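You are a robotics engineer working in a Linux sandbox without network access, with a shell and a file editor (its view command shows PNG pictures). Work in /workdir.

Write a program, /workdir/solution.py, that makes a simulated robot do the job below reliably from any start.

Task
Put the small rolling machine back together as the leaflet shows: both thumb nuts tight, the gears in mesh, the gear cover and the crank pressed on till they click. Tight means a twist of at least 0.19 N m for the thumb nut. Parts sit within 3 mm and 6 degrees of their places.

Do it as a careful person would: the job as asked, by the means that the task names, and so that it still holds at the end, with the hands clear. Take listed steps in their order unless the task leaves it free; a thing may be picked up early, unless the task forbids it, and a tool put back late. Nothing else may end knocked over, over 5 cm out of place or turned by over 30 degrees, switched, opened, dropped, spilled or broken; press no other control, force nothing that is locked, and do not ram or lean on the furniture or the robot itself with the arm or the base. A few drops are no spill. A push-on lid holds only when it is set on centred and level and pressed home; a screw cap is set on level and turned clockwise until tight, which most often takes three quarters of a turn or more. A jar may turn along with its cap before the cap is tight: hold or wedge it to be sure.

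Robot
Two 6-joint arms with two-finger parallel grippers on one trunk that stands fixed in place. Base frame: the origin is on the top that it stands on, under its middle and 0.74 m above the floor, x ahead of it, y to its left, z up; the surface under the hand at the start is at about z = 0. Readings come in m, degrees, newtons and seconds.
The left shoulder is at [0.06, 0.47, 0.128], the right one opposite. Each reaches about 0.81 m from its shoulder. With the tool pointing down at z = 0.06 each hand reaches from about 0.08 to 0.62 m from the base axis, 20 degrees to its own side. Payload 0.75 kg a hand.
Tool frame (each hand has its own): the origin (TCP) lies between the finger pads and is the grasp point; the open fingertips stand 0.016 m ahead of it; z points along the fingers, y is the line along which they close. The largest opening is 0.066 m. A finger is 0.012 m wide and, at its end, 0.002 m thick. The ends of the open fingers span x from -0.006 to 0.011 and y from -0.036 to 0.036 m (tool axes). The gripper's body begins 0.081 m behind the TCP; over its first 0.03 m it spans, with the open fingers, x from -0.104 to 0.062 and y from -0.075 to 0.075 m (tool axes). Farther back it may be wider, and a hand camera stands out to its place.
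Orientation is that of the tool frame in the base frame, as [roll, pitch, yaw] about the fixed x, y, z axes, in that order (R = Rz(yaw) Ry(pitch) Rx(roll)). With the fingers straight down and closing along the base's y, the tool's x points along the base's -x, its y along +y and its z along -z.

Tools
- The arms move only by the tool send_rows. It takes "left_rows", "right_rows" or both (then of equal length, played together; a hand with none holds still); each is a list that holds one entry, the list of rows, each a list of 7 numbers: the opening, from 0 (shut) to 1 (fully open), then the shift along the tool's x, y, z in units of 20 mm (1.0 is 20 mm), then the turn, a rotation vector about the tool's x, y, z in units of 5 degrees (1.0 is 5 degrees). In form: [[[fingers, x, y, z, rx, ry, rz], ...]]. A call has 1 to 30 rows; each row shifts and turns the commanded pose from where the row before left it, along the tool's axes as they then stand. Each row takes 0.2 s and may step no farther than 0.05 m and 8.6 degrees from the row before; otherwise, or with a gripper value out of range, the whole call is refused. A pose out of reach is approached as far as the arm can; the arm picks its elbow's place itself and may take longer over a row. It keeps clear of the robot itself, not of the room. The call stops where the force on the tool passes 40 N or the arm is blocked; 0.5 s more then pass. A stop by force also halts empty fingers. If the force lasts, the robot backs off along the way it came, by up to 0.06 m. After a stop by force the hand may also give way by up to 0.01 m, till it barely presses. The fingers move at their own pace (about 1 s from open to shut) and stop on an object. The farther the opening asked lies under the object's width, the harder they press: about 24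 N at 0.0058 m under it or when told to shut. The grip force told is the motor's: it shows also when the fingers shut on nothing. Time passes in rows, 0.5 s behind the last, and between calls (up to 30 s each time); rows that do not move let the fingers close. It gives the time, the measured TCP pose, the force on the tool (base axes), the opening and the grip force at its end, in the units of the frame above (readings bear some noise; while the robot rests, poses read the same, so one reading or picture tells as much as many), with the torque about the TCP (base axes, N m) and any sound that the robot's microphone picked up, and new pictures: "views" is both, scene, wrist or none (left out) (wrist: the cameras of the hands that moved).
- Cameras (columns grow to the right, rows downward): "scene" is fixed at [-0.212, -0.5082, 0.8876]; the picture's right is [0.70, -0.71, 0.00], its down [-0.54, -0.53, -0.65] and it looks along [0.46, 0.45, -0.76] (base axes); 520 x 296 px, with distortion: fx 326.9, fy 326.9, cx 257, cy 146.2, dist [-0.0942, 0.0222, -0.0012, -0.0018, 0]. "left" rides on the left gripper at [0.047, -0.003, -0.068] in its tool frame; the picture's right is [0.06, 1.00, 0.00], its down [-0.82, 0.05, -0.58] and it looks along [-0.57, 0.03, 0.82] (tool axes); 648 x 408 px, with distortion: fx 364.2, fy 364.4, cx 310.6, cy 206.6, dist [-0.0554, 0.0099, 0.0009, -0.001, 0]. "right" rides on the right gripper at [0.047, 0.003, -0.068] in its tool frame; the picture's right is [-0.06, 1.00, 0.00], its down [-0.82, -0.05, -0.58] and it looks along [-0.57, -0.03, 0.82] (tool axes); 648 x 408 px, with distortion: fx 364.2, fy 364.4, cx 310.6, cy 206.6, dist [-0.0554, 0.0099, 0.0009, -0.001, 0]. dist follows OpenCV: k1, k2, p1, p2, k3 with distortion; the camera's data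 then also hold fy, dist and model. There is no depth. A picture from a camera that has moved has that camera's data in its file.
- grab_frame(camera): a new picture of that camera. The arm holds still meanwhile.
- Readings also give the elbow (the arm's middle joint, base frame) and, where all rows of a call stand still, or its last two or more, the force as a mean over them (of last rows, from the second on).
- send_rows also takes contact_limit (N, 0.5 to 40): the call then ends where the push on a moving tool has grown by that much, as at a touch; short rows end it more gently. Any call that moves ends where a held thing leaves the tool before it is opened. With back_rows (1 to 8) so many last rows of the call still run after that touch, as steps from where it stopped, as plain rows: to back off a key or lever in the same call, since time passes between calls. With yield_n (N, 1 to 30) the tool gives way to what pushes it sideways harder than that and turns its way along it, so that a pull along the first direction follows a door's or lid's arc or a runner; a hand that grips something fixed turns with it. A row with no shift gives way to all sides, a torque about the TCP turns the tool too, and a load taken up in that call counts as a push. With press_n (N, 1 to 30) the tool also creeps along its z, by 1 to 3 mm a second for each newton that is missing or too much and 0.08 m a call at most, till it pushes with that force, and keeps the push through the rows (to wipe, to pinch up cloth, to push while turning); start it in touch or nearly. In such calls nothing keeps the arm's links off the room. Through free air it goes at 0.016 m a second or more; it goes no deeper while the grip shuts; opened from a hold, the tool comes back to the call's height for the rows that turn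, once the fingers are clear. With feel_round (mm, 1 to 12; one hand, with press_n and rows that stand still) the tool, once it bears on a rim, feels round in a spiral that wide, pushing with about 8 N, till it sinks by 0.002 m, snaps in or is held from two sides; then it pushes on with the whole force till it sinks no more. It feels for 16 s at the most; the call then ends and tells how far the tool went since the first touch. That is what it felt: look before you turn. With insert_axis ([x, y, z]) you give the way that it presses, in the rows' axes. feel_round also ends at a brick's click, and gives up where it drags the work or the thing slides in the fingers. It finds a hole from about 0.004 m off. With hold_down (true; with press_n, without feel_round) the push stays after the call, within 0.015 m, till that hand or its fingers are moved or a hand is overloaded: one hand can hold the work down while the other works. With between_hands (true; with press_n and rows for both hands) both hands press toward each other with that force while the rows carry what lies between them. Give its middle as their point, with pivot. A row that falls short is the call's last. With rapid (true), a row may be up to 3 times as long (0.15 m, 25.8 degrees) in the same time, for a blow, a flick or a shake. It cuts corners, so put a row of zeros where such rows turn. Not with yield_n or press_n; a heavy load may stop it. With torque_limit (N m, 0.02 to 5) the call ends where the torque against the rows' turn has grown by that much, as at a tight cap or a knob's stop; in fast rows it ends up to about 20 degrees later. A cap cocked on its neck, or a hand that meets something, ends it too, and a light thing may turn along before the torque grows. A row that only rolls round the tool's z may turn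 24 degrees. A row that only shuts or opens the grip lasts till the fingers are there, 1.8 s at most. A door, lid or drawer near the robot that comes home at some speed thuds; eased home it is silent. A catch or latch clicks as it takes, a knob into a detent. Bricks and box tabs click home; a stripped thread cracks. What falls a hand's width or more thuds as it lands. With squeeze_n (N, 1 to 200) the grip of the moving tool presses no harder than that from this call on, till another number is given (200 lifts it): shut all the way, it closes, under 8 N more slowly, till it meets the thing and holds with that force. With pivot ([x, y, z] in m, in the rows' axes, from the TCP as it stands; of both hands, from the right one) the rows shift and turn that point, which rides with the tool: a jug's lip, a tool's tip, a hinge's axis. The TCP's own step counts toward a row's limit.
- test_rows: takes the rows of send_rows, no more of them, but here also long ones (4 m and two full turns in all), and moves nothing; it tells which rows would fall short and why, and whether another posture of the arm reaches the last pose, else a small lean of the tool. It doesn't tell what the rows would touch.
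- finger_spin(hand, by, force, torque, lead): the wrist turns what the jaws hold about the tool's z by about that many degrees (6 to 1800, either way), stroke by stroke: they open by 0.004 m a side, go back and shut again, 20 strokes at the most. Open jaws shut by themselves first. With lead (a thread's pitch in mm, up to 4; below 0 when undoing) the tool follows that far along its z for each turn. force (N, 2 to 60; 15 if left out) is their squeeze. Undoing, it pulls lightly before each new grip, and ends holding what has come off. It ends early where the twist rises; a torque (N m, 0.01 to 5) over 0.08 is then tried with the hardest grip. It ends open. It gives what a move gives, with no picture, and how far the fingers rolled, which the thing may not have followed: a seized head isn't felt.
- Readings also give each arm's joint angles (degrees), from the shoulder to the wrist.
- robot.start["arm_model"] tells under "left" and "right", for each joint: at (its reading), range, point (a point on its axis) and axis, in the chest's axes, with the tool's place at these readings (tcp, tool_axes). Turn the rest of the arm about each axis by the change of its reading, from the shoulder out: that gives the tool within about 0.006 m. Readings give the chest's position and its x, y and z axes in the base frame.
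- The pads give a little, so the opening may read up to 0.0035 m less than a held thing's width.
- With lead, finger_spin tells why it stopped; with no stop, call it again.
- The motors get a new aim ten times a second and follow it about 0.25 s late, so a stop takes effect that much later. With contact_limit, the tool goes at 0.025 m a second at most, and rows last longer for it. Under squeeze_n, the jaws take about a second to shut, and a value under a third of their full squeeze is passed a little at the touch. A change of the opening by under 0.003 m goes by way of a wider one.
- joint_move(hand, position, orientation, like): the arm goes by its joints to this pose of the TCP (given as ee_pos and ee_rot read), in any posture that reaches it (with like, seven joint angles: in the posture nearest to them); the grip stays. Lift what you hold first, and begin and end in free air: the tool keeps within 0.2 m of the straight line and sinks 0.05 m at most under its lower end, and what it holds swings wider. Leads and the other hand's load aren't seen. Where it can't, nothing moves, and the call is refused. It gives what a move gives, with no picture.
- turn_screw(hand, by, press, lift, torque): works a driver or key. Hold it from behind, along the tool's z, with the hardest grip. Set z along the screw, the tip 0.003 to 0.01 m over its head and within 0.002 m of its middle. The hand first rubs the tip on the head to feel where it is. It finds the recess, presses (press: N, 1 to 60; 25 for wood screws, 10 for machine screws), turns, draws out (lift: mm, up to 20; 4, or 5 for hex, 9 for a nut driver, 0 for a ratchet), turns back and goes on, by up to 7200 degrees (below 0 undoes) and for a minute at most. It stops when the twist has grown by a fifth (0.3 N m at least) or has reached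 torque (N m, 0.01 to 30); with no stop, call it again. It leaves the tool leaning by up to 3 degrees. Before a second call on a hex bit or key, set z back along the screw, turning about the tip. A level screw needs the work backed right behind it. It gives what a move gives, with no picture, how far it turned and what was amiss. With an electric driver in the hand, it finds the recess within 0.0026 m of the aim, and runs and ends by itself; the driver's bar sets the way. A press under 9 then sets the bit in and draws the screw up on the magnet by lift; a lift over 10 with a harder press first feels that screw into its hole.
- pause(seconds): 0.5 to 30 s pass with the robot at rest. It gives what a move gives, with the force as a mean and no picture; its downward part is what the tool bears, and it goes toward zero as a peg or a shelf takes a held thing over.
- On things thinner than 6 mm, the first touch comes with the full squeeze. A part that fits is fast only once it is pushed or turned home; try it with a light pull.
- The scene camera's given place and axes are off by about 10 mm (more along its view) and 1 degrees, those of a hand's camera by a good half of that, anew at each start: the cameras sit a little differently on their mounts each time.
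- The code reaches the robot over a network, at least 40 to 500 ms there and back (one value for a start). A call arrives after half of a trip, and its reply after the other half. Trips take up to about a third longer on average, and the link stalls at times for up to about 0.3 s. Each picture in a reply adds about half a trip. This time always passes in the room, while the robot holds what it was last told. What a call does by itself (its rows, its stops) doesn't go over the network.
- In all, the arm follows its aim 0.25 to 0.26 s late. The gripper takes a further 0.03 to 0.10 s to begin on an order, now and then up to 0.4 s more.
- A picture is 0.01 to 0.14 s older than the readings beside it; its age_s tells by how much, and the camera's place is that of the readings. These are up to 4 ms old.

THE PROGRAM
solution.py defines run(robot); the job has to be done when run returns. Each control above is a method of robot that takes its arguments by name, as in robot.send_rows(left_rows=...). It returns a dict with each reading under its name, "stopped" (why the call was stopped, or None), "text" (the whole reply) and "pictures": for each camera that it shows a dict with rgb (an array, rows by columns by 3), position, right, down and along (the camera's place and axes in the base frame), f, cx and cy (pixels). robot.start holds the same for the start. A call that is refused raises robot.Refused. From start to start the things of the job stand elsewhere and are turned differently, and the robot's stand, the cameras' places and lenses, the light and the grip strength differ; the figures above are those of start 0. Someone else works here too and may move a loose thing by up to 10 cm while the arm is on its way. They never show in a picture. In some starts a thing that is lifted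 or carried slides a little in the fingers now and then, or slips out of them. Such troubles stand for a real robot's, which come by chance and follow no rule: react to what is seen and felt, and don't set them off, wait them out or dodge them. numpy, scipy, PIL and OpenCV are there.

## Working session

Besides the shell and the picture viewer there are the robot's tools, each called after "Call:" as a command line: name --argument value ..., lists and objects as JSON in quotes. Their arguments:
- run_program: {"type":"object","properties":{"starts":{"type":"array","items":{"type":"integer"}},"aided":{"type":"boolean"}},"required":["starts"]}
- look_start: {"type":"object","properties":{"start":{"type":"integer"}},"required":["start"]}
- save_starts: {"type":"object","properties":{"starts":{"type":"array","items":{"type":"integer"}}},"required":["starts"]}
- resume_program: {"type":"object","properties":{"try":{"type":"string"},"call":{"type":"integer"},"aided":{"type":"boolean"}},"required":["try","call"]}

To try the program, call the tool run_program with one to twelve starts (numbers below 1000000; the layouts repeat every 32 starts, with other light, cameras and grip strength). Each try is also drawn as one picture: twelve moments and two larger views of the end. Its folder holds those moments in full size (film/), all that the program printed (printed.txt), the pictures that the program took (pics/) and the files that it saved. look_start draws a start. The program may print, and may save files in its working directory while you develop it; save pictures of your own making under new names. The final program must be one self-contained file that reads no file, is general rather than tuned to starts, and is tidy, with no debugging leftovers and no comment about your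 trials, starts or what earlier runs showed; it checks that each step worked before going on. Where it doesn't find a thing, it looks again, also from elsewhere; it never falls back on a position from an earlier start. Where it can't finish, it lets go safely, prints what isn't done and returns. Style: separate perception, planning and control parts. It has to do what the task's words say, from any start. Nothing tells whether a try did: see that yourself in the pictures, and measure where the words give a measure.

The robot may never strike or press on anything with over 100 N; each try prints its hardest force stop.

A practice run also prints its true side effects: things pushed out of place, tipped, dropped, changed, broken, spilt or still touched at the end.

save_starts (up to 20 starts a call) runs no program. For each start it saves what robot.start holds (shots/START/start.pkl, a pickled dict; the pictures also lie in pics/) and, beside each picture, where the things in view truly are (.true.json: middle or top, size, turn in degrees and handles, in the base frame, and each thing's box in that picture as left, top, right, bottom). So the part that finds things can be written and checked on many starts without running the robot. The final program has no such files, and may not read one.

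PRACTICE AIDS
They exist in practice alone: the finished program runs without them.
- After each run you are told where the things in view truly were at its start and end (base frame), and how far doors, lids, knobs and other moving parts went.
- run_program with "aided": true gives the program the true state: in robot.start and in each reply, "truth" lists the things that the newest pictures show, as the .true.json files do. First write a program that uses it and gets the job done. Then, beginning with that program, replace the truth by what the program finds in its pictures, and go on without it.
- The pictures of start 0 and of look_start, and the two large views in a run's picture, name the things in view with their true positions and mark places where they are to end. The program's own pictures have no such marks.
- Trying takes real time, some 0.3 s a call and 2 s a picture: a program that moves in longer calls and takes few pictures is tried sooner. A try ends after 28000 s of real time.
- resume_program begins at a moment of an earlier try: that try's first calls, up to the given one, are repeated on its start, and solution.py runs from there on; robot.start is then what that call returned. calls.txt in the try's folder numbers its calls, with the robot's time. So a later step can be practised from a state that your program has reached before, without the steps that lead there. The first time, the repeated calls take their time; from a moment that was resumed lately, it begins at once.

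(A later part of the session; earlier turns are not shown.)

```bash
cd /workdir; cat src/i_arm.py src/j_crew.py
```

```text
# ---------------------------------------------------------------------------
# Control: one arm
# ---------------------------------------------------------------------------

FULL_OPENING = 0.066


class Dropped(Trouble):
    """A part has left the fingers."""

    def __init__(self, part):
        super().__init__("the %s slipped out of the fingers" % part.shape.name)
        self.part = part


class Arm:
    """Moves an arm by its joints, allowing for their friction, and takes its pictures."""

    PLAY = np.array([0.35, 0.48, 0.41, 0.16, 0.12, 0.33]) * DEG
    STILL = np.array([0.1, 0.1, 0.13, 0.1, 0.1, 0.15]) * DEG

    def __init__(self, robot, side):
        self.robot, self.side = robot, side
        shoulder = np.add(robot.start["chest position"], robot.start["arm_model"][side]["point"][1])
        self.chain = Chain(side, shoulder)
        self.read(robot.start)
        self.mount = inv(self.chain.forward(self.q)) @ Picture(robot.start["pictures"][side]).pose
        self.aim, self.drift, self.grip = self.q, np.zeros(6), 1.0
        self.load, self.last_picture, self.snaps = None, None, 0

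    def read(self, reply):
        self.reply = reply
        R = Rotation.from_euler("xyz", reply[self.side + "_ee_rot"], degrees=True).as_matrix()
        rough = np.delete(reply[self.side + "_joint angles"], 2) * DEG
        q = self.chain.inverse(pose(R, reply[self.side + "_ee_pos"]))
        self.q = q if q is not None and np.abs(q - rough).max() < DEG else rough
        self.opening = reply[self.side + "_opening"]
        self.force = np.array(reply[self.side + "_contact_force"])
        self.torque = np.array(reply[self.side + "_wrist_torque"])

    @property
    def tool(self):
        return self.chain.true_pose(self.q)

    @property
    def held(self):
        """The load where it is now."""
        return Thing(self.load.shape, self.tool @ self.load.pose)

    def bias(self, q):
        """How far a joint's aim must lie from it to bear the arm's weight."""
        upper, _, hand = self.chain.levers(q)
        prior = [0, -0.68 - 0.5 * upper - 0.4 * hand, -0.47 - 0.7 * upper + 0.6 * hand, 0, 0.2 * upper - hand, 0]
        return np.array(prior) * DEG + self.drift

    def take_aim(self):
        """Give the arm an aim outright, a little up and drawn in, so that the rows start from a known one."""
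        here = self.chain.forward(self.q)
        for back in (0.0, 0.03, 0.06, 0.09, 0.12):
            T = pose(p=0.025 * Z + back * unit((self.chain.shoulder - here[:3, 3]) * [1, 1, 0])) @ here
            aim = self.chain.inverse(T)
            if aim is not None and aim[2] > 45 * DEG:
                angles = Rotation.from_matrix(T[:3, :3]).as_euler("xyz", degrees=True)
                self.read(self.robot.joint_move(hand=self.side, position=T[:3, 3].tolist(), orientation=angles.tolist(),
                                                like=list(self.reply[self.side + "_joint angles"])))
                self.aim = aim
                return

    def rows_along(self, aims, pace):
        rows, last = [], self.aim
        for q in aims:
            n = 1
            while True:
                poses = [self.chain.forward(last + (q - last) * i / n) for i in range(n + 1)]
                steps = np.array([untwist(inv(A) @ B) for A, B in zip(poses, poses[1:])])
                excess = max(norm(steps[:, :3]).max() / pace, norm(steps[:, 3:]).max() / (8.3 * DEG))
                if excess <= 1:
                    break
                n = max(n + 1, int(n * excess))
            for i, step in enumerate(steps):
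                row = np.r_[self.grip, step[:3] / 0.02, step[3:] / (5 * DEG)]
                rows.append((row.tolist(), last + (q - last) * (i + 1) / n))
            last = q
        return rows

    def send(self, aims, pace=0.04, **options):
        """Send the joints through these aims; tells why the arm stopped, if it did."""
        rows = self.rows_along(aims, pace)
        for first in range(0, len(rows), 30):
            batch = rows[first:first + 30]
            self.read(self.robot.send_rows(**{self.side + "_rows": [[row for row, _ in batch]]}, **options))
            stopped = self.reply["stopped"] or ("out of reach" if "out of reach" in self.reply["text"] else None)
            self.aim = self.q if stopped else batch[-1][1]
            self.snaps += "snap" in self.reply["text"] or "click" in self.reply["text"]
            if self.load and self.opening < 0.4 * HANDLING[self.load.shape].width * MM:
                part, self.load = self.held, None
                raise Dropped(part)
            if stopped:
                return stopped
        return None

    def follow(self, path, free=True, **options):
        """Go through joint readings, with the aim ahead of each joint by its friction."""
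        aims, last, sense = [], self.q, np.zeros(6)
        for q in path:
            moves = np.abs(q - last) > self.STILL
            sense = np.where(moves, np.sign(q - last), sense)
            aims.append(q + self.bias(q) + sense * self.PLAY)
            last = np.where(moves, q, last)
        stopped = self.send(aims + aims[-1:], **options)
        if free and not stopped:
            lead = self.aim - self.q - self.bias(self.q)
            expected = np.where(sense != 0, sense * self.PLAY, np.clip(lead, -self.PLAY, self.PLAY))
            self.drift = np.clip(self.drift + 0.55 * (lead - expected), -2.5 * DEG, 2.5 * DEG)
        return stopped

    def joints_for(self, T):
        q = self.chain.joints_for(T)
        if q is None:
            raise Trouble("a pose is out of reach")
        return q

    def move(self, T, pace=0.012, **options):
        """Move the tool straight to a pose."""
        A = self.tool
        n = int(max(norm(T[:3, 3] - A[:3, 3]) / (0.8 * pace), norm(untwist(inv(A) @ T)[3:]) / (6 * DEG))) + 1
        return self.follow([self.joints_for(blend(A, T, (i + 1) / n)) for i in range(n)], **options)

    def settle(self, T, across=0.9 * MM, up=1.0 * MM, turn=0.6 * DEG, point=(0, 0, 0), tries=6, free=True):
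        """Repeat a move until a point of the tool is near enough; the demand eases with each try."""
        for n in range(tries):
            miss, ease = apply(T, point) - apply(self.tool, point), 1 + 0.12 * n
            if norm(miss[:2]) < across * ease and abs(miss[2]) < up * ease \
                    and norm(untwist(inv(T) @ self.tool)[3:]) < turn * ease:
                break
            self.follow([self.joints_for(T)], free)

    def set_fingers(self, opening, **options):
        self.grip = float(np.clip(opening / FULL_OPENING, 0, 1))
        self.send([self.aim] * 2, **options)

    def let_go(self):
        """Open the fingers a little; gives the load as it was left."""
        part, self.load = self.held, None
        self.set_fingers(self.opening + 9 * MM)
        return part

    def see_load(self, picture, others=()):
        """Find how the load sits in the fingers now."""
        shape, place = self.load.shape, self.load.pose
        closing = unit(Y - place[1, 2] * place[:3, 2])
        pinch = inv(place) @ pose(np.c_[np.cross(closing, place[:3, 2]), closing, place[:3, 2]], PAD)
        spread = spread_about(pinch, 2, 0.3, 2.5, 0.4, 2.5, 3 if shape in (GEAR, CRANK) else 0.5)
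        fit = locate(picture, shape, self.tool @ place, spread, others)
        if fit.support > 0.45:
            self.load.pose = inv(self.tool) @ fit.pose
        return fit.support > 0.45

    def picture(self):
        self.send([self.aim], views="wrist")
        picture = self.last_picture = Picture(self.reply["pictures"][self.side])
        picture.pose, picture.joints = self.tool @ self.mount, self.q
        picture.mask_fingers(self.mount, self.opening)
        return picture

    def preview(self, q):
        """The last picture's frame, moved to where the camera stands at these joints."""
        picture = copy.copy(self.last_picture)
        picture.pose = self.chain.true_pose(q) @ self.mount
        return picture


# ---------------------------------------------------------------------------
# Control: both arms at the bench, moving about and looking
# ---------------------------------------------------------------------------

class Crew:
    """The two arms, of which one works at a time while the other stands aside."""

    def __init__(self, robot):
        self.left, self.right = self.arms = Arm(robot, "left"), Arm(robot, "right")
        self.bench = Bench([arm.chain.shoulder for arm in self.arms])
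        self.active = None

    def other(self, arm):
        return self.right if arm is self.left else self.left

    @staticmethod
    def parked(arm):
        return arm.joints_for(tool_frame([0.32, 0.43 * arm.chain.sign, 0.28], -0.15 * arm.chain.sign))

    def space(self, arm, *skip, opening=None, loaded=True):
        """The room that an arm has once the other one stands aside."""
        other = self.other(arm)
        aside = arm_points(other.chain, self.parked(other) if self.active is other else other.q)
        return Space(arm.chain, np.vstack([self.bench.points(*skip), aside]), self.bench.wall, self.bench.floor,
                     opening or arm.opening, arm.load if loaded else None)

    def go(self, arm, q):
        if self.active is self.other(arm):
            self.park(self.active)
        self.active = arm
        for _ in range(3):
            space = self.space(arm)
            route = space.route(arm.q, q, 14 * MM) or space.route(arm.q, q, 5 * MM)
            if route is None:
                raise Trouble("there is no free way for the %s arm" % arm.side)
            stopped = arm.follow(route)
            if not stopped:
                return
            say("go stopped", stopped)  #dev
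            arm.move(shift(z=0.02) @ arm.tool)
        raise Trouble("the %s arm is held up: %s" % (arm.side, stopped))

    def park(self, arm):
        self.go(arm, self.parked(arm))
        self.active = None

    def look(self, arm, target, distance, bearing=0.0, slant=0.3, screens=()):
        """A picture of a target; None if the arm has no view of it."""
        q = plan_view(self.space(arm), screens, arm.mount, target, distance, bearing, slant)
        if q is None:
            return None
        self.go(arm, q)
        return arm.picture()

    def sweep(self, coverage, take_in, enough, most):
        """Take the views of a coverage in turn until enough has been seen, or so many were taken."""
        while most and coverage.views:
            gain, arm, q = coverage.next_view(self.active)
            if enough(gain):
                return
            if self.space(arm).gap(q) > 18 * MM:
                self.go(arm, q)
                picture = arm.picture()
                take_in(picture)
                coverage.add(picture, self.bench.things())
                say("sweep", arm.side, "%.3f" % gain)  #dev
                most -= 1


def table_cells():
    """Points all over the part of the table that the arms can work on."""
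    cells = sheet_of(np.arange(-0.08, 0.56, 0.015), np.arange(-0.42, 0.7, 0.015)).reshape(-1, 3)
    return cells[norm(np.abs(cells) - [0.06, 0.47, 0]) > 0.11]


def resting(shape):
    return [shift(z=PLATE_REST if shape is PLATE else 0.0)]


class Survey:
    """The first look round: calibrates both arms, finds the parts and maps the table."""

    VIEWS = (0.3, 0, 0.2), (0.3, 1.4, 0.5), (0.3, -1.4, 0.5), (0.3, 3.1, 0.4), (0.3, 0, 0.55), (0.27, 0, 0)

    def __init__(self, crew):
        self.crew, self.bench = crew, crew.bench
        self.pictures = {arm: [] for arm in crew.arms}

    def run(self):
        crew = self.crew
        for arm in (crew.right, crew.left):
            arm.take_aim()
        crew.park(crew.right)
        for arm in crew.arms:
            self.find_mount(arm)
        self.calibrate(crew.left, HOUSING, np.array([0.24, 0.12, 0]))
        plate = self.find_landmark(crew.left, PLATE, np.array([0.34, -0.04, 0]), rough=False)
        self.align(plate, self.calibrate(crew.right, PLATE, plate[:3, 3]))
        self.take_stock()

    @staticmethod
    def find_mount(arm):
        shots = []
        for opening in (0.03, 0.008, FULL_OPENING):
            arm.set_fingers(opening)
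            arm.picture()
            shots.append((Picture(arm.reply["pictures"][arm.side]), arm.opening))
        arm.mount = fit_mount(shots, arm.mount)

    def find_landmark(self, arm, shape, near, rough):
        """The pose of a large thing, looked for round a likely place."""
        cells, found = table_cells(), []

        def take_in(picture):
            found.extend(fit for fit in sightings(Overhead(picture), shape, resting(shape)[0], rough=rough)
                         if fit.support > 0.75)

        self.crew.sweep(Coverage(cells, np.exp(-norm(cells - near) / 0.06), [arm]), take_in, lambda _: found, 12)
        if not found:
            raise Trouble("the %s was not found" % shape.name)
        return upright(found[0].pose[:3, 3] * [1, 1, 0], yaw_of(found[0].pose)) @ resting(shape)[0]

    def calibrate(self, arm, shape, near):
        """Learn an arm's errors from views all round one thing; gives that thing's pose."""
        for _ in range(3):
            calibration = Calibration(arm.chain, arm.mount, self.find_landmark(arm, shape, near, rough=True))
            pictures = []
            for distance, bearing, slant in self.VIEWS:
                landmark = Thing(shape, calibration.landmark())
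                picture = self.crew.look(arm, landmark.middle * [1, 1, 0.6], distance + 0.03 * (shape is PLATE),
                                         bearing, slant)
                if picture is None:
                    continue
                spread = calibration.spread(arm.q) if calibration.views else \
                    spread_about(inv(landmark.pose) @ picture.pose, 10, 10, 8, 2.5, 2.5, 4)
                fit = locate(picture, shape, landmark.pose, spread)
                if fit.support > 0.65:
                    calibration.add(arm.q, inv(picture.pose) @ fit.pose, fit.information)
                    arm.mount = calibration.mount()
                    pictures.append(picture)
            if len(pictures) >= 4:
                self.pictures[arm] = pictures
                say("calibrated", arm.side, len(pictures), calibration.x[:9] / DEG)  #dev
                return calibration.landmark()
        raise Trouble("the %s arm could not be calibrated" % arm.side)

    def align(self, by_left, by_right):
        """Correct both waists so that the arms agree on where one thing lies."""
        left, right = (np.cross(Z, T[:3, 3] - arm.chain.shoulder)[:2] for arm, T in zip(self.crew.arms, (by_left, by_right)))
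        turns = np.linalg.solve(np.c_[left, -right], (by_right - by_left)[:2, 3])
        say("align", turns / DEG, "yaw left", wrap(yaw_of(by_left) + turns[0] - yaw_of(by_right) - turns[1], np.pi) / DEG)  #dev
        if np.abs(turns).max() < 4.5 * DEG:
            for arm, turn in zip(self.crew.arms, turns):
                arm.chain.offsets = arm.chain.offsets - arm.chain.sign * turn * np.eye(6)[0]

    def take_stock(self):
        crew, bench = self.crew, self.bench
        search, pictures = Search(LOOSE, resting), []
        cells = table_cells()
        cells = np.vstack([cells, cells[(cells[:, 1] > 0.1) & (cells[:, 1] < 0.58) & (cells[:, 0] > 0.05)][::2] + 0.08 * Z])
        coverage = Coverage(cells, np.ones(len(cells)), crew.arms)

        def take_in(picture):
            search.add(picture)
            pictures.append(picture)

        for arm, earlier in self.pictures.items():
            for picture in earlier:
                picture.pose = arm.chain.true_pose(picture.joints) @ arm.mount
                take_in(picture)
                coverage.add(picture, bench.things())
        crew.sweep(coverage, take_in, lambda gain: gain < 0.02 and not search.missing(), 24)
        found = search.found()
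        for thing in found:
            thing.pose = upright(thing.pose[:3, 3] * [1, 1, 0], yaw_of(thing.pose)) @ resting(thing.shape)[0]
        if HOUSING in search.missing():
            raise Trouble("the housing was not found")
        bench.machine = next(thing for thing in found if thing.shape is HOUSING)
        bench.parts = [thing for thing in found if thing.shape is not HOUSING]
        bench.fixtures += [Thing(REST, shift(z=-PLATE_REST) @ part.pose) for part in found if part.shape is PLATE]
        for _ in range(4):
            if find_rack(crew, pictures, RACKED):
                break
            crew.sweep(coverage, take_in, lambda _: False, 3)
        else:
            raise Trouble("the rack was not found")
        for picture in pictures:
            bench.table.add(picture, bench.things())
        bench.read_map()
        bench.floor = 0.0


def find_rack(crew, pictures, racked):
    """Find the rack by the parts in it and enter both; tells whether that worked."""
    bench = crew.bench
    for guess in rack_guesses(pictures, racked):
        things = [Thing(shape, guess @ pose(p=np.array(place) * MM)) for shape, place in racked]
        picture = crew.look(crew.left, apply(guess, 0.08 * Z), 0.32, slant=0.35)
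        pictures += [picture] if picture else []
        seen = []
        for thing, (_, place) in zip(things, racked):
            others = [other for other in things if other is not thing] + [Thing(RACK, guess)]
            views = sorted(pictures, key=lambda view: -view.shows(thing.skin).mean())[:3]
            fit = max((locate(view, thing.shape, thing.pose, rest_spread(thing.shape, thing.pose, 5, 1), others)
                       for view in views), key=lambda fit: fit.support * min(fit.count, 80))
            if fit.support > 0.6:
                thing.pose = upright([*fit.pose[:2, 3], thing.pose[2, 3]], yaw_of(guess))
                seen.append((np.array(place[:2]) * MM, fit.pose[:2, 3]))
        say("rack", six(guess), len(seen))  #dev
        if len(seen) >= max(len(racked) - 1, 1):
            bench.rack = Thing(RACK, level_fit(*map(np.array, zip(*seen))) if len(seen) > 2 else guess)
            for thing in things:
                thing.pose = upright(thing.pose[:3, 3], yaw_of(bench.rack.pose))
            bench.parts += things
            return True
    return False
```

```bash
cd /workdir; cat src/k_fetch.py src/l_fit.py src/m_job.py
```

```text
# ---------------------------------------------------------------------------
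# Control: fetching parts
# ---------------------------------------------------------------------------

class Fetcher:
    """Brings a part into the hand of an arm that can take it to its goal."""

    RELAY_COST = 1.5

    def __init__(self, crew):
        self.crew, self.bench = crew, crew.bench
        self.source = None

    def fetch(self, shape, goal):
        """Gives the arm that then holds the part."""
        for attempt in range(8):
            if not any(part.shape is shape for part in self.bench.parts):
                self.find_again(shape, self.bench.machine.middle)
            _, arm, part, relay = min((self.plan(part, goal) for part in self.bench.parts if part.shape is shape),
                                      key=lambda plan: plan[0])
            if arm is None:
                raise Trouble("no arm can bring the %s to its place" % shape.name)
            if not self.take(arm, part, relay or goal, attempt):
                continue
            if relay is None:
                return arm
            self.put_down(arm, relay)
        raise Trouble("the %s could not be picked up" % shape.name)

    def space(self, arm, part):
        return self.crew.space(arm, part, opening=HANDLING[part.shape].width * MM + 9 * MM, loaded=False)

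    def berth_of(self, part):
        if self.bench.machine.distance(part.middle) < 8 * MM:
            return Berth(part.pose, max((LONG_TOP if part.pose[2, 3] > 0.1 else DECK) * MM + 8 * MM - part.pose[2, 3], 0))
        return Berth(part.pose, HANDLING[part.shape].lift * MM)

    def plan(self, part, goal):
        """(cost, arm, part, relay): who takes the part, and where it is left for the other arm, if it must be."""
        crew, shape, source = self.crew, part.shape, self.berth_of(part)
        spaces = {arm: self.space(arm, part) for arm in crew.arms}
        plans = [(plan_grip(spaces[arm], shape, source, goal)[0], arm, part, None) for arm in crew.arms]
        if min(plan[0] for plan in plans) > self.RELAY_COST + 1.5 and shape in LOOSE:
            taker = min(crew.arms, key=lambda arm: softness(arm.chain, goal.pose))
            giver = crew.other(taker)
            cost, relay = plan_relay(spaces[giver], spaces[taker], shape, source, goal, self.spots(part))
            plans.append((cost + self.RELAY_COST, giver, part, relay))
        say("plans", shape.name, ["%.1f" % plan[0] for plan in plans])  #dev
        best = min(plans, key=lambda plan: plan[0])
        return best if best[0] < np.inf else (np.inf, None, part, None)

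    def spots(self, part):
        radius = norm(part.shape.corners[:, :2]).max()
        for margin in (0.04, 0.025, 0.012):
            spots = self.bench.table.free_spots(self.bench.things(part), radius + margin)
            spots = spots[(spots[:, 0] > 0.1) & (np.abs(spots[:, 1]) < 0.25)]
            if len(spots) > 5:
                break
        return spots

    def sees(self, picture, part, spread):
        """Correct a part's pose by a picture; tells whether it shows the part there."""
        fit = locate(picture, part.shape, part.pose, spread, self.bench.near(part))
        if fit.support > 0.5 and fit.count > 15:
            part.pose = fit.pose
            return True
        return False

    def take(self, arm, part, goal, attempt):
        """Pick a part up; tells whether the arm then holds it."""
        crew, shape, width = self.crew, part.shape, HANDLING[part.shape].width * MM
        top = apply(part.pose, [0, 0, shape.bounds[1, 2] - 5 * MM])
        lean = 1.5 if is_tall(shape) else 0.3
        arm.set_fingers(FULL_OPENING)
        picture = crew.look(arm, top, 0.15 + 0.03 * (shape is PLATE), (0, 0, 1, -1)[attempt % 4], 0.4, self.bench.near(part))
        if picture and not self.sees(picture, part, rest_spread(shape, part.pose, 5, 1.5, lean)):
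            return self.miss(part, picture)
        self.source = self.berth_of(part)
        _, grip = plan_grip(self.space(arm, part), shape, self.source, goal)
        if grip is None:
            return False
        arm.set_fingers(width + SPARE)
        crew.go(arm, arm.joints_for(shift(z=max(clearing(shape), 0.025)) @ part.pose @ grip))
        spread = rest_spread(shape, part.pose, *((1.2, 0.8, 0.3) if picture else (5, 1.5, lean)))
        picture = arm.picture()
        if not self.sees(picture, part, spread):
            return self.miss(part, picture)
        T = part.pose @ grip
        stopped = arm.move(shift(z=6 * MM) @ T)
        arm.settle(shift(z=6 * MM) @ T, 2 * MM, 2 * MM, DEG, PAD, 2)
        stopped = stopped or arm.move(T)
        arm.settle(T, 1.1 * MM, 0.9 * MM, 0.8 * DEG, PAD)
        if not stopped and norm(apply(arm.tool, PAD) - apply(T, PAD)) < 3.5 * MM:
            arm.set_fingers(0)
        say("pick", arm.side, shape.name, "tilt %.0f" % (lean_of(grip) / DEG - 180), six(inv(T) @ arm.tool), "open", arm.opening, arm.reply[arm.side + "_grasp_force"], arm.force)  #dev
        if not -3.5 * MM < arm.opening - width < 2.5 * MM:
            arm.set_fingers(width + SPARE)
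            arm.move(shift(z=clearing(shape)) @ T)
            return False
        astray = untwist(inv(arm.tool) @ T) * [1, 0, 1, 0, 1, shape is CRANK]
        arm.load = Thing(shape, twist(astray) @ inv(grip))
        self.bench.parts.remove(part)
        arm.move(shift(z=self.source.rise) @ arm.tool)
        arm.see_load(arm.picture())
        return True

    def put_down(self, arm, berth):
        """Stand the load on a berth and enter it as a part that waits."""
        shape = arm.load.shape
        options = place_options(self.crew.space(arm, opening=arm.opening + 9 * MM, loaded=False), shape,
                                inv(arm.load.pose), berth)
        place = options[0][1] if options else berth.pose
        self.crew.go(arm, arm.joints_for(shift(z=berth.rise) @ place @ inv(arm.load.pose)))
        arm.see_load(arm.picture())
        T = place @ inv(arm.load.pose)
        arm.move(shift(z=berth.rise) @ T)
        arm.settle(shift(z=berth.rise) @ T, point=arm.load.pose[:3, 3], up=3 * MM, tries=3)
        arm.move(shift(z=-1.5 * MM) @ T, pace=0.005, free=False)
        part = arm.let_go()
        part.pose = upright([*part.pose[:2, 3], place[2, 3]], yaw_of(part.pose))
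        self.bench.parts.append(part)
        arm.move(shift(z=max(clearing(shape), 0.025)) @ arm.tool)

    def miss(self, part, picture):
        """A part is not where it was: look for it."""
        say("MISSING", part.shape.name)  #dev
        self.bench.parts.remove(part)
        self.find_again(part.shape, part.middle, [picture])
        return False

    def find_again(self, shape, near, pictures=()):
        """Look for a part, first round a likely place, and enter it."""
        crew, cells = self.crew, table_cells()
        search = Search({shape: 1}, resting, self.bench.things())
        for picture in pictures:
            search.add(picture)
        for arm in crew.arms:
            arm.set_fingers(FULL_OPENING)
            arm.picture()
        coverage = Coverage(cells, np.exp(-norm((cells - near)[:, :2]) / 0.09), crew.arms)
        crew.sweep(coverage, search.add, lambda _: not search.missing(0.3), 30)
        if search.missing():
            raise Trouble("the %s is lost" % shape.name)
        self.bench.parts += search.found()
        say("FOUND", shape.name, six(self.bench.parts[-1].pose))  #dev


# ---------------------------------------------------------------------------
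# Control: setting a part into the machine
# ---------------------------------------------------------------------------

def machine_spread(machine, across, up, lean, turn):
    return spread_about([0, 0, machine.shape.points[:, 2].mean()], across, across, up, lean, lean, turn)


def see_machine(bench, picture, hiding):
    """Correct the machine's pose by a picture; tells whether it shows the machine there."""
    machine, others = bench.machine, hiding + bench.near(bench.machine)
    middle = machine.shape.points.mean(0)
    level = upright([*apply(machine.pose, middle)[:2], middle[2]], yaw_of(machine.pose)) @ pose(p=-middle)
    fit = locate(picture, machine.shape, level, machine_spread(machine, 1, 0.7, 0.2, 0.4), others)
    if fit.count > 45 and fit.support < 0.85:
        wide = locate(picture, machine.shape, level, machine_spread(machine, 5, 1, 0.3, 1.5), others)
        fit = wide if wide.support > fit.support + 0.04 else fit
    if fit.support > 0.55 and fit.count > 30:
        machine.pose = fit.pose
        return True
    return False


class Fitting:
    """Takes the part that an arm holds down through the gates of its step; heights are in mm."""

    TRIALS = [(r * np.cos(a), r * np.sin(a), turn) for r, a, turn in
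              zip(np.sqrt(np.linspace(-0.3, 3, 32).clip(0)), np.arange(32) * 2.4, itertools.cycle((0, 0, 1, -1, 0)))]

    def __init__(self, crew, arm, step, yaw):
        self.crew, self.bench, self.arm, self.step = crew, crew.bench, arm, step
        machine = self.bench.machine
        goal = Berth(machine.pose @ upright((step.x * MM, 0, step.rest * MM), yaw), step.rise)
        options = place_options(crew.space(arm, opening=arm.opening + 9 * MM, loaded=False), step.shape,
                                inv(arm.load.pose), goal)
        if not options:
            raise Trouble("the %s cannot be set in as it is held" % step.shape.name)
        self.yaw = yaw_of(inv(machine.pose) @ options[0][1])
        self.top = step.rest + step.rise / MM
        self.lookout, self.above = plan_inspection(
            crew.space(arm), arm.preview, machine, machine_spread(machine, 4, 1, 0.3, 1.5),
            np.array([step.x, 0, step.gates[-1]]) * MM, self.tool_at(self.top))

    def tool_at(self, height, x=0, y=0, turn=0):
        turn *= {GEAR: 4, PLATE: 0.3}.get(self.step.shape, 1) * DEG
        place = upright(np.array([self.step.x + x, y, height]) * MM, self.yaw + turn)
        return self.bench.machine.pose @ place @ inv(self.arm.load.pose)

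    @property
    def height(self):
        return apply(inv(self.bench.machine.pose), self.arm.held.pose[:3, 3])[2] / MM

    def tell(self, *words):  #dev
        say("  ", *words, six(inv(self.bench.machine.pose @ upright((self.step.x * MM, 0, 0), self.yaw)) @ self.arm.held.pose), self.arm.force)  #dev

    def run(self):
        self.crew.go(self.arm, self.arm.joints_for(self.lookout))
        self.inspect()
        for gate in self.step.gates:
            self.pass_gate(gate)
        self.press_home()

    def see(self):
        picture = self.arm.picture()
        self.arm.see_load(picture, [self.bench.machine])
        return see_machine(self.bench, picture, [self.arm.held])

    def inspect(self):
        """Measure part and machine in one picture from the lookout, and hover over the place."""
        if not self.see():
            raise Trouble("the machine is not where it was")
        self.arm.move(self.tool_at(self.top + (self.above[2, 3] - self.tool_at(self.top)[2, 3]) / MM))
        self.arm.move(self.tool_at(self.top))

    def look_again(self, gate, n):
        """Before a new try at a gate: the part may have given way in the fingers."""
        if not is_tall(self.step.shape):
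            self.hover(gate + 3, (0, 0, 0), False, 0)
            self.see()
        if gate == self.step.gates[0] and n % (4 if is_tall(self.step.shape) else 8) == 0:
            for T in (self.tool_at(self.top), self.above, self.lookout):
                self.arm.move(T)
            self.inspect()

    def hover(self, height, trial, free, tries):
        T = self.tool_at(height, *trial)
        self.descend(height + 12)
        self.arm.move(T, pace=0.005, free=free)
        self.arm.settle(T, 0.6 * MM, 1.5 * MM, point=self.arm.load.pose[:3, 3], tries=tries, free=free)

    def descend(self, height):
        """Go down a stretch on which nothing should be in the way."""
        while self.height > height + 4:
            goal = max(height, self.height - 20)
            self.arm.move(self.tool_at(goal), pace=0.006, free=False)
            if self.height > goal + 7:
                raise Trouble("the %s is stuck on its way down" % self.step.shape.name)
            if goal == height:
                break

    def pass_gate(self, gate):
        """Peck lightly at a gate, a little to all sides if need be, until the part goes through."""
        free = gate == self.step.gates[0]
        for n, trial in enumerate(self.TRIALS):
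            if n:
                self.look_again(gate, n)
            self.hover(gate + 3, trial, free, 5 if free else 2)
            self.tell("hover")  #dev
            self.arm.move(self.tool_at(gate - 3.5, *trial), pace=0.003, free=False)
            self.tell("PECK", gate, n)  #dev
            if self.height < gate - 1.2 or self.arm.force[2] < 3:
                self.arm.move(self.tool_at(gate - 6.5, *trial), pace=0.003, free=False)
                self.tell("on")  #dev
                if self.height < gate - 3:
                    return
        raise Trouble("the %s does not go in" % self.step.shape.name)

    def press_home(self):
        arm, step, snaps = self.arm, self.step, self.arm.snaps
        self.descend(step.rest + 8)
        for depth in (3, 6, 9, 13, 17, 22):
            arm.move(self.tool_at(step.rest - depth), pace=0.003, free=False)
            self.tell("seat", depth)  #dev
            if arm.snaps > snaps if step.shape in (COVER, CRANK) else self.height < step.rest + 2 or depth > 6:
                break
        arm.move(self.tool_at(self.height + 0.5), free=False)


class NutDriver:
    """Turns a nut down its thread, stroke by stroke, and tightens it."""

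    OPENING, SEATED, TIGHT = 0.031, 0.15, 0.25

    def __init__(self, crew, nut):
        self.crew, self.bench, self.nut = crew, crew.bench, nut
        plans = [(*plan_stroke(crew.space(arm, nut, opening=self.OPENING), nut.pose), arm) for arm in crew.arms]
        _, self.grips, self.arm = min(plans, key=lambda plan: plan[0])
        say("stroke plans", ["%.1f" % plan[0] for plan in plans], self.grips and (len(self.grips), 180 - lean_of(self.grips[0]) / DEG))  #dev
        if self.grips is None:
            raise Trouble("no arm can turn the thumb nut")

    def run(self):
        arm = self.arm
        arm.set_fingers(self.OPENING + 5 * MM)
        above = shift(z=0.03) @ self.nut.pose @ self.grips[0]
        self.crew.go(arm, arm.joints_for(above))
        self.see(4)
        arm.move(self.nut.pose @ self.grips[0])
        turned, seated = 0, False
        while turned < 14 * 360 * DEG:
            self.grasp()
            if seated and self.tighten():
                break
            seated, angle = self.turn(self.grips, self.SEATED)
            turned += max(angle, 120 * DEG * seated)
            self.return_to_start()
        else:
            raise Trouble("the thumb nut does not get tight")
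        self.return_to_start()
        arm.move(shift(z=0.03) @ arm.tool)

    def see(self, across):
        nut = self.nut
        fit = locate(self.arm.picture(), NUT, nut.pose, rest_spread(NUT, nut.pose, across, 1, 0.1), [self.bench.machine])
        if fit.support > 0.5:
            place = np.r_[fit.pose[:2, 3], np.clip(fit.pose[2, 3], PLATE_TOP * MM, (PLATE_TOP + THREAD) * MM)]
            nut.pose = pose(nut.pose[:3, :3], place)
            say("   nut at", fit.pose[:3, 3] / MM)  #dev

    def grasp(self):
        self.see(1.5)
        self.arm.settle(self.nut.pose @ self.grips[0], 0.8 * MM, 1.0 * MM, 2 * DEG, PAD * Z, 4)
        self.arm.set_fingers(0)
        if abs(self.arm.opening - HANDLING[NUT].width * MM) > 3.5 * MM:
            raise Trouble("the fingers do not find the thumb nut")

    def turn(self, grips, torque):
        """Turn through these grips; gives whether the twist rose by so much, and the angle."""
        arm, before = self.arm, self.arm.tool
        stopped = arm.follow([arm.joints_for(self.nut.pose @ grip) for grip in grips[1:]], free=False, torque_limit=torque)
        angle = -yaw_of(arm.tool @ inv(before)) % (2 * np.pi)
        say("  stroke %.0f" % (angle / DEG), stopped, arm.torque, arm.force, arm.opening)  #dev
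        return bool(stopped) and "torque" in stopped, angle if angle < 350 * DEG else 0

    def tighten(self):
        """Turn slowly until the twist is well over what is asked; tells whether it got there."""
        grips = [upright((0, 0, 0), -2.5 * DEG * k) @ self.grips[0] for k in range(24)]
        reached, _ = self.turn(grips, self.TIGHT)
        if not reached and self.arm.torque[2] < self.TIGHT:
            self.return_to_start()
            self.grasp()
            return False
        return True

    def return_to_start(self):
        arm = self.arm
        arm.set_fingers(self.OPENING)
        joints = [arm.joints_for(self.nut.pose @ grip) for grip in self.grips]
        here = np.argmin([travel(q, arm.q) for q in joints])
        arm.follow(joints[here::-1])


# ---------------------------------------------------------------------------
# Control: the steps of the leaflet
# ---------------------------------------------------------------------------

class Job:
    def __init__(self, robot):
        self.crew = Crew(robot)
        self.bench, self.fetcher = self.crew.bench, Fetcher(self.crew)
        self.done, self.gear_turn = 0, 0.0

    def run(self):
        Survey(self.crew).run()
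        self.assemble()

    def assemble(self):
        for step in STEPS[self.done:]:
            keep(self, "step %d %s" % (self.done, step.shape.name))  #dev
            self.do(step)
            self.done += 1
            self.bench.machine.shape = machine_shape(self.done)

    def yaw_for(self, step):
        """A part's turn in the machine; the second gear's teeth go between those of the first."""
        return TOOTH / 2 - self.gear_turn if step.shape is GEAR and step.x < 0 else 0.0

    def do(self, step):
        for _ in range(6):
            try:
                part = self.set_in(step)
            except Dropped as drop:
                say("DROPPED", step.shape.name, drop.part.middle / MM)  #dev
                self.fetcher.find_again(step.shape, drop.part.middle)
                continue
            if self.check(step, part):
                if step.shape is NUT:
                    NutDriver(self.crew, part).run()
                self.bench.parts.remove(part)
                return
        raise Trouble("the %s does not sit in its place" % step.shape.name)

    def set_in(self, step):
        """Fetch a part, set it into the machine and let go of it; gives the part."""
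        yaw = self.yaw_for(step)
        place = self.bench.machine.pose @ upright((step.x * MM, 0, step.rest * MM), yaw)
        arm = self.fetcher.fetch(step.shape, Berth(place, step.rise))
        Fitting(self.crew, arm, step, yaw).run()
        part = arm.let_go()
        self.bench.parts.append(part)
        arm.move(shift(z=max(clearing(step.shape), step.rise if step.rise < 0.06 else 0)) @ arm.tool)
        return part

    def check(self, step, part):
        """Look whether a part sits in its place, and note where it is."""
        crew, machine, arm, shape = self.crew, self.bench.machine, self.crew.active, step.shape
        tall = is_tall(shape)
        arm.set_fingers(FULL_OPENING)
        for bearing in (0, 1.5, -1.5):
            turn = yaw_of(inv(machine.pose) @ part.pose)
            place = upright((step.x * MM, 0, step.rest * MM), turn)
            part.pose = machine.pose @ place
            picture = crew.look(arm, part.middle, 0.24 if tall else 0.17, bearing, 0.55)
            if picture is None or not see_machine(self.bench, picture, []):
                continue
            guess = machine.pose @ place
            fit = locate(picture, shape, guess, rest_spread(shape, guess, 0.8, 4, 1), [machine])
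            off = inv(guess) @ fit.pose
            say("CHECK", shape.name, "%.2f" % fit.support, six(off), "turn %.1f" % (yaw_of(place @ off) / DEG))  #dev
            if fit.support > 0.5:
                part.pose = fit.pose
                if shape is GEAR and step.x > 0:
                    self.gear_turn = yaw_of(place @ off)
                return off[2, 3] < 2.5 * MM and (shape is not CRANK or abs(yaw_of(place @ off)) < 4 * DEG)
        return True

    def stand_clear(self):
        for arm in self.crew.arms:
            if arm.load:
                self.fetcher.put_down(arm, self.fetcher.source)
        if self.crew.active:
            self.crew.park(self.crew.active)


def run(robot):
    job = Job(robot)
    try:
        job.run()
    except (Trouble, robot.Refused) as trouble:
        print("Stopped: %s. Not done: %s." % (trouble, ", ".join(step.shape.name for step in STEPS[job.done:])))
    job.stand_clear()
```

```bash
cd /workdir; cat x/pk.py x/dev.py x/e10.py tools/ld.py tools/fits.py tools/sm.py tools/sl.py tools/build.py
```

```text
import pickle,io,types
def _shapes():
    d={v.name:v for v in list(globals().values()) if isinstance(v,Shape)}
    for k in range(len(STEPS)+1): machine_shape(k).key=f'machine{k}';d[f'machine{k}']=machine_shape(k)
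    return d
SHAPES=_shapes()
def key(sh): return getattr(sh,'key',sh.name)
class Pk(pickle.Pickler):
    def persistent_id(s,o):
        if isinstance(o,Shape): return ('shape',key(o)) if key(o) in SHAPES else ('none',0)
        if isinstance(o,type) and globals().get(o.__name__) is o and o.__module__==Shape.__module__: return ('class',o.__name__)
        if type(o).__name__=='Tap': return ('robot',0)
        if isinstance(o,Step): return ('step',[i for i,t in enumerate(STEPS) if t is o][0])
    def reducer_override(s,o):
        if isinstance(o,Picture): return (object.__new__,(Picture,),{k:(v.astype(np.uint8) if k=='free' else v) for k,v in o.__dict__.items() if k in('size','focal','centre','lens','pose','free','joints')})
        if isinstance(o,Arm): return (object.__new__,(Arm,),o.__dict__|dict(reply={k:v for k,v in o.reply.items() if k!='pictures'}))
        return NotImplemented
def dump(o,path):
    import gzip
    with gzip.open(path,'wb',1) as f: Pk(f).dump(o)
def load(path,robot=None):
    import gzip
    class U(pickle.Unpickler):
        def persistent_load(s,p): return SHAPES[p[1]] if p[0]=='shape' else globals()[p[1]] if p[0]=='class' else robot if p[0]=='robot' else STEPS[p[1]] if p[0]=='step' else None
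    return U(gzip.open(path,'rb')).load()
import time,os,traceback
cv2.setNumThreads(1)
np.set_printoptions(precision=2,suppress=True,linewidth=220)
LOGF=open('log.txt','w');T0=time.time();TAP=[None];SHOTS=[];VERB=[0]
def say(*a): print(TAP[0].n if TAP[0] else 0,*a,file=LOGF,flush=True)
class Tap:
    def __init__(s,robot): s.r=robot;s.start=robot.start;s.Refused=robot.Refused;s.n=0;s.truth=list(robot.start.get('truth',[]));TAP[0]=s;s.clock=0
    def __getattr__(s,k):
        f=getattr(s.r,k)
        def g(**kw):
            d=f(**kw);s.n+=1;s.clock=d.get('clock',s.clock)
            if d.get('truth'): s.truth=d['truth']
            extra=[l for l in d['text'].split('\n') if not l.startswith(('clock','left_','right_','chest','left joints','right joints','stops so far','hardest press'))]
            if extra: say('   #',k,' | '.join(extra)[:400])
            return d
        return g
def six(D): return np.r_[D[:3,3]/MM,rotvec(D[:3,:3])/DEG]
_send=Arm.send
def send(s,aims,*a,**k):
    q0=s.q;c0=s.aim;r=_send(s,aims,*a,**k)
    if VERB[0]: say('    ',s.side[0],len(aims),'daim',(aims[-1]-c0)/DEG,'dq',(s.q-q0)/DEG,'lead',(s.aim-s.q)/DEG,'p',s.tool[:3,3]/MM,'F',s.force)
    return r
Arm.send=send
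_picture=Arm.picture
def picture(s):
    p=_picture(s);d=s.reply['pictures'][s.side];p.shot=dict(i=len(SHOTS),data={k:v for k,v in d.items() if k!='rgb'},jpg=cv2.imencode('.jpg',p.rgb,[1,96,cv2.IMWRITE_JPEG_SAMPLING_FACTOR,cv2.IMWRITE_JPEG_SAMPLING_FACTOR_444])[1],q=s.q,side=s.side,pose=p.pose,tool=s.tool,opening=s.opening,n=s.robot.n,truth=s.robot.truth,fits=[],tag='');SHOTS.append(p.shot);return p
Arm.picture=picture
_locate=locate;QUIET=('sightings','<genexpr>','fit_mount')
def locate(p,shape,guess,spread,others=()):
    f=_locate(p,shape,guess,spread,others);who=sys._getframe(1).f_code.co_name
    if hasattr(p,'shot') and who not in QUIET:
        p.shot['fits'].append((key(shape),guess,f.pose,spread,[(key(t.shape),t.pose) for t in others]));p.shot['tag']=who
        say('   loc',p.shot['i'],who,key(shape),round(f.support,2),f.count,six(inv(guess)@f.pose).round(1))
    return f
import sys
def keep(obj,name):
    dump((obj,TAP[0].n,TAP[0].truth),f'state_{TAP[0].n}.gz');say('STATE',name,'clock %.0f wall %.0f cpu %.0f'%(TAP[0].clock,time.time()-T0,time.process_time()))
def finish(): pickle.dump(SHOTS,open('shots.pkl','wb'));say('END clock %.0f wall %.0f cpu %.0f'%(TAP[0].clock,time.time()-T0,time.process_time()))
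def true_pose(t): return upright([*t['centre'][:2],t['foot_top_z'][0]],t['yaw']*DEG)@shift(-.0327*(t['name']=='crank'))
def short_trace():
    e=sys.exc_info();return repr(e[1])+' @ '+' < '.join('%s:%d'%(f.name,f.lineno) for f in traceback.extract_tb(e[2])[::-1])
def run(robot):
    if RESUME:
        job,n,truth=load(RESUME,Tap(robot));TAP[0].n=n
        for a in job.crew.arms: a.read(robot.start)
    else: job=Job(Tap(robot))
    try:
        job.assemble() if RESUME else job.run()
        say('RESULT done')
    except Exception:
        say('RESULT failed at',job.done,short_trace());keep(job,'failed')
    try: job.stand_clear()
    except Exception: say('CLEAR',short_trace())
    finish()
RESUME=None
import glob,pickle,sys,time,json
exec(''.join(open(f).read() for f in sorted(glob.glob('/workdir/src/*.py'))))
exec(open('/workdir/x/pk.py').read())
def say(*a): pass
def true_pose(t): return upright([*t['centre'][:2],t['foot_top_z'][0]],t['yaw']*DEG)@shift(-.0327*(t['name']=='crank'))
np.set_printoptions(precision=2,suppress=True,linewidth=200)
def six(D): return np.r_[D[:3,3]/MM,rotvec(D[:3,:3])/DEG]
def pic(s):
    p=Picture(s['data']|(dict(rgb=cv2.imdecode(s['jpg'],1)) if 'jpg' in s else {}));p.pose=s['pose'];p.joints=s['q'];p.mask_fingers(inv(s['tool'])@s['pose'],s['opening']);return p
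def draw(p,items,sc=3,half=None,centre=None,others=(),gain=1):
    im=cv2.resize(np.clip(p.rgb[:,:,::-1].astype(float)*gain,0,255).astype(np.uint8),None,fx=sc,fy=sc,interpolation=cv2.INTER_CUBIC);allp=[]
    for k,(sh,T,*o) in enumerate(items):
        pts=visible_edges(p,sh,T,o[0] if o else others)[0]
        if not len(pts): continue
        u=p.pixels(apply(T,pts));ok=p.shows(apply(T,pts));allp.append(u[ok])
        for a in u[ok]: cv2.circle(im,tuple(((a+.5)*sc*8-4).astype(int)),8,[(0,0,255),(0,255,0),(255,0,255),(0,255,255)][k%4],-1,cv2.LINE_AA,3)
    if half:
        c=np.array(centre) if centre is not None else (np.vstack(allp).mean(0) if sum(map(len,allp)) else p.centre);c=(c*sc).astype(int);h=int(half*sc)
        im=np.pad(im,((h,h),(h,h),(0,0)))[c[1]:c[1]+2*h,c[0]:c[0]+2*h]
    return im
def sheet(ims,cols,out):
    h=max(i.shape[0] for i in ims);w=max(i.shape[1] for i in ims);ims=[np.pad(i,((0,h-i.shape[0]),(0,w-i.shape[1]),(0,0))) for i in ims]
    while len(ims)%cols: ims.append(ims[0]*0)
    cv2.imwrite(out,np.vstack([np.hstack(ims[i:i+cols]) for i in range(0,len(ims),cols)]))
def label(im,t): im=np.ascontiguousarray(im);cv2.putText(im,t,(3,13),0,.45,(0,255,255),1);return im
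def dims(build,x0,pics,T0,sig=(2,2,.2,.1,.1,.01),psig=.7,cam=(.4,.4,.4,.1,.1,.1)):
    x=np.array(x0,float);n=len(x);m=len(pics);g=np.zeros(6);c=np.zeros((m,6))
    P=np.r_[np.broadcast_to(psig,n),sigmas(*sig),np.tile(sigmas(*cam),m)]
    f=[locate(p,build(*x),T0,np.diag(sigmas(*sig))) for p in pics];T0=max(f,key=lambda a:a.support*min(a.count,60)).pose
    for it,reach in enumerate((5,4,3,3,2,2,2,1.5,1.5)):
        H=np.diag(P**-2.);b=-np.r_[x-x0,g,c.ravel()]/P**2;sh=build(*x);res=[]
        for i,p in enumerate(pics):
            T=T0@twist(g+c[i]);eye=apply(inv(T),p.pose[:3,3]);pts,tan,sg=sh.edges(eye);ok=~sh.hides(pts,eye,-.35*MM)&p.shows(apply(T,pts))
            if ok.sum()<5: continue
            u,nr,J=linearise(p,T,pts[ok],tan[ok]);off,st=p.find_edges(u,nr,sg[ok],np.full(len(u),float(reach)));A=np.zeros((len(u),len(P)))
            for k in range(n):
                for e in(1e-3,-1e-3):
                    p2=build(*(x+np.eye(n)[k]*e)).edges(eye)[0]
                    if len(p2)==len(pts): A[:,k]=(J[:,:3]*(p2-pts)[ok]).sum(1)/e;break
            A[:,n:n+6]=J;A[:,n+6+6*i:n+12+6*i]=J;w=st**2/(st**2+14**2)/.3**2/(1+(off/(.5*reach))**2)**2
            H+=A.T@(A*w[:,None]);b+=A.T@(w*off);res.append(np.mean((abs(off)<.9)*np.minimum(st/16,1)))
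        d=np.linalg.solve(H,b);x=x+d[:n];g=g+d[n:n+6];c=c+d[n+6:].reshape(m,6)
    print('x',x,'sd',np.sqrt(np.diag(np.linalg.inv(H)))[:n],'sup',np.array(res),'pose',six(T0@twist(g)))
    return build(*x),[T0@twist(g+c[i]) for i in range(m)]

def truths(S):
    T=[]
    for s in S:
        for t in s['truth']:
            if 'centre' in t and not any(u['name']==t['name'] and norm(np.subtract(u['centre'],t['centre']))<.005 for u in T): T.append(t)
    tr={}
    for t in T: tr.setdefault(t['name'],[]).append(upright([*t['centre'][:2],t['foot_top_z'][0]],t['yaw']*DEG)@shift(-.0327*(t['name']=='crank')))
    return tr
# fits.py run cols scale half idx...   (idx: n or a-b)
exec(open('/workdir/tools/ld.py').read())
S=pickle.load(open(glob.glob('/workdir/runs/'+sys.argv[1])[0]+'/shots.pkl','rb'));ims=[]
idx=[i for a in sys.argv[5:] for i in (range(int(a.split('-')[0]),int(a.split('-')[1])+1) if '-' in a else [int(a)]) if i<len(S)]
for i in idx:
    s=S[i];p=pic(s);half=int(sys.argv[4]);sc=float(sys.argv[3])
    im=draw(p,[(SHAPES[n],T,[Thing(SHAPES[a],b) for a,b in o]) for n,g,T,sp,o in s["fits"]],sc,half or None,gain=1.2)
    ims.append(label(im,f"{i} n{s['n']} {s['tag']}"))
sheet(ims,int(sys.argv[2]),'/workdir/v/a.png')
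# compact summary of runs: sm.py 034
import re,sys,glob
for d in sorted(glob.glob('/workdir/runs/%s*'%sys.argv[1])):
    out=[];pe={};st=0
    for l in open(d+'/log.txt'):
        w=l.split()
        if len(w)<2: continue
        def flush():
            global st
            if pe: out.append('p'+','.join('%s:%d'%kv for kv in pe.items() if kv[1]>1)) if max(pe.values())>1 else None;pe.clear()
            if st: out.append('s%d'%st);st=0
        if w[1]=='STATE' and w[2]=='step': flush();out.append('|'+w[3])
        elif w[1]=='PECK': pe[w[2]]=pe.get(w[2],0)+1
        elif w[1]=='stroke' and w[2]!='plans': st+=1
        elif w[1]=='pick': flush();out.append(w[2][0].upper()+('' if w[w.index('tilt')+1] in('0','-0') else 't'+w[w.index('tilt')+1].lstrip('-')))
        elif w[1] in('MISSING','DROPPED','FOUND','CLEAR','NOTE'): flush();out.append(w[1]+'@'+w[0] if w[1]!='NOTE' else '<'+' '.join(w[2:])+'@'+w[0]+'>')
        elif w[1]=='CHECK':
            n=[float(x) for x in re.findall(r'-?\d+\.\d*',l)]
            if n[0]<.6 or abs(n[3])>1.5: flush();out.append('chk(%.2f,%.1f)'%(n[0],n[3]))
        elif w[1]=='#' and ('stopped' in l or 'leant' in l or 'thud' in l or 'reach' in l) and 'torque grew' not in l: flush();out.append('#'+('thud' if 'thud' in l else 'leant' if 'leant' in l else 'reach' if 'reach' in l else 'stop')+'@'+w[0])
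        elif w[1]=='RESULT': flush();out.append('=> '+' '.join(w[2:])[:200])
        elif w[1]=='END': out.append(' '.join([w[0]]+w[2:]))
    print(d.split('/')[-1],' '.join(out))
import re,sys
for l in open(sys.argv[1]+'/log.txt'):
    l=re.sub(r'\s+',' ',l.rstrip()).replace('[ ','[').replace(' ]',']')
    print(l[:int(sys.argv[2]) if len(sys.argv)>2 else 200])
import sys,glob
parts=[open(f).read() for f in sorted(glob.glob('/workdir/src/*.py'))]
s=''.join(parts)
if len(sys.argv)==1: s=''.join(l for l in s.splitlines(True) if not l.rstrip().endswith('#dev'))
for extra in sys.argv[1:]: s+='\n\n'+open(f'/workdir/x/{extra}.py').read()
compile(s,'solution.py','exec');open('/workdir/solution.py','w').write(s);print(len(s.splitlines()),'lines')
```

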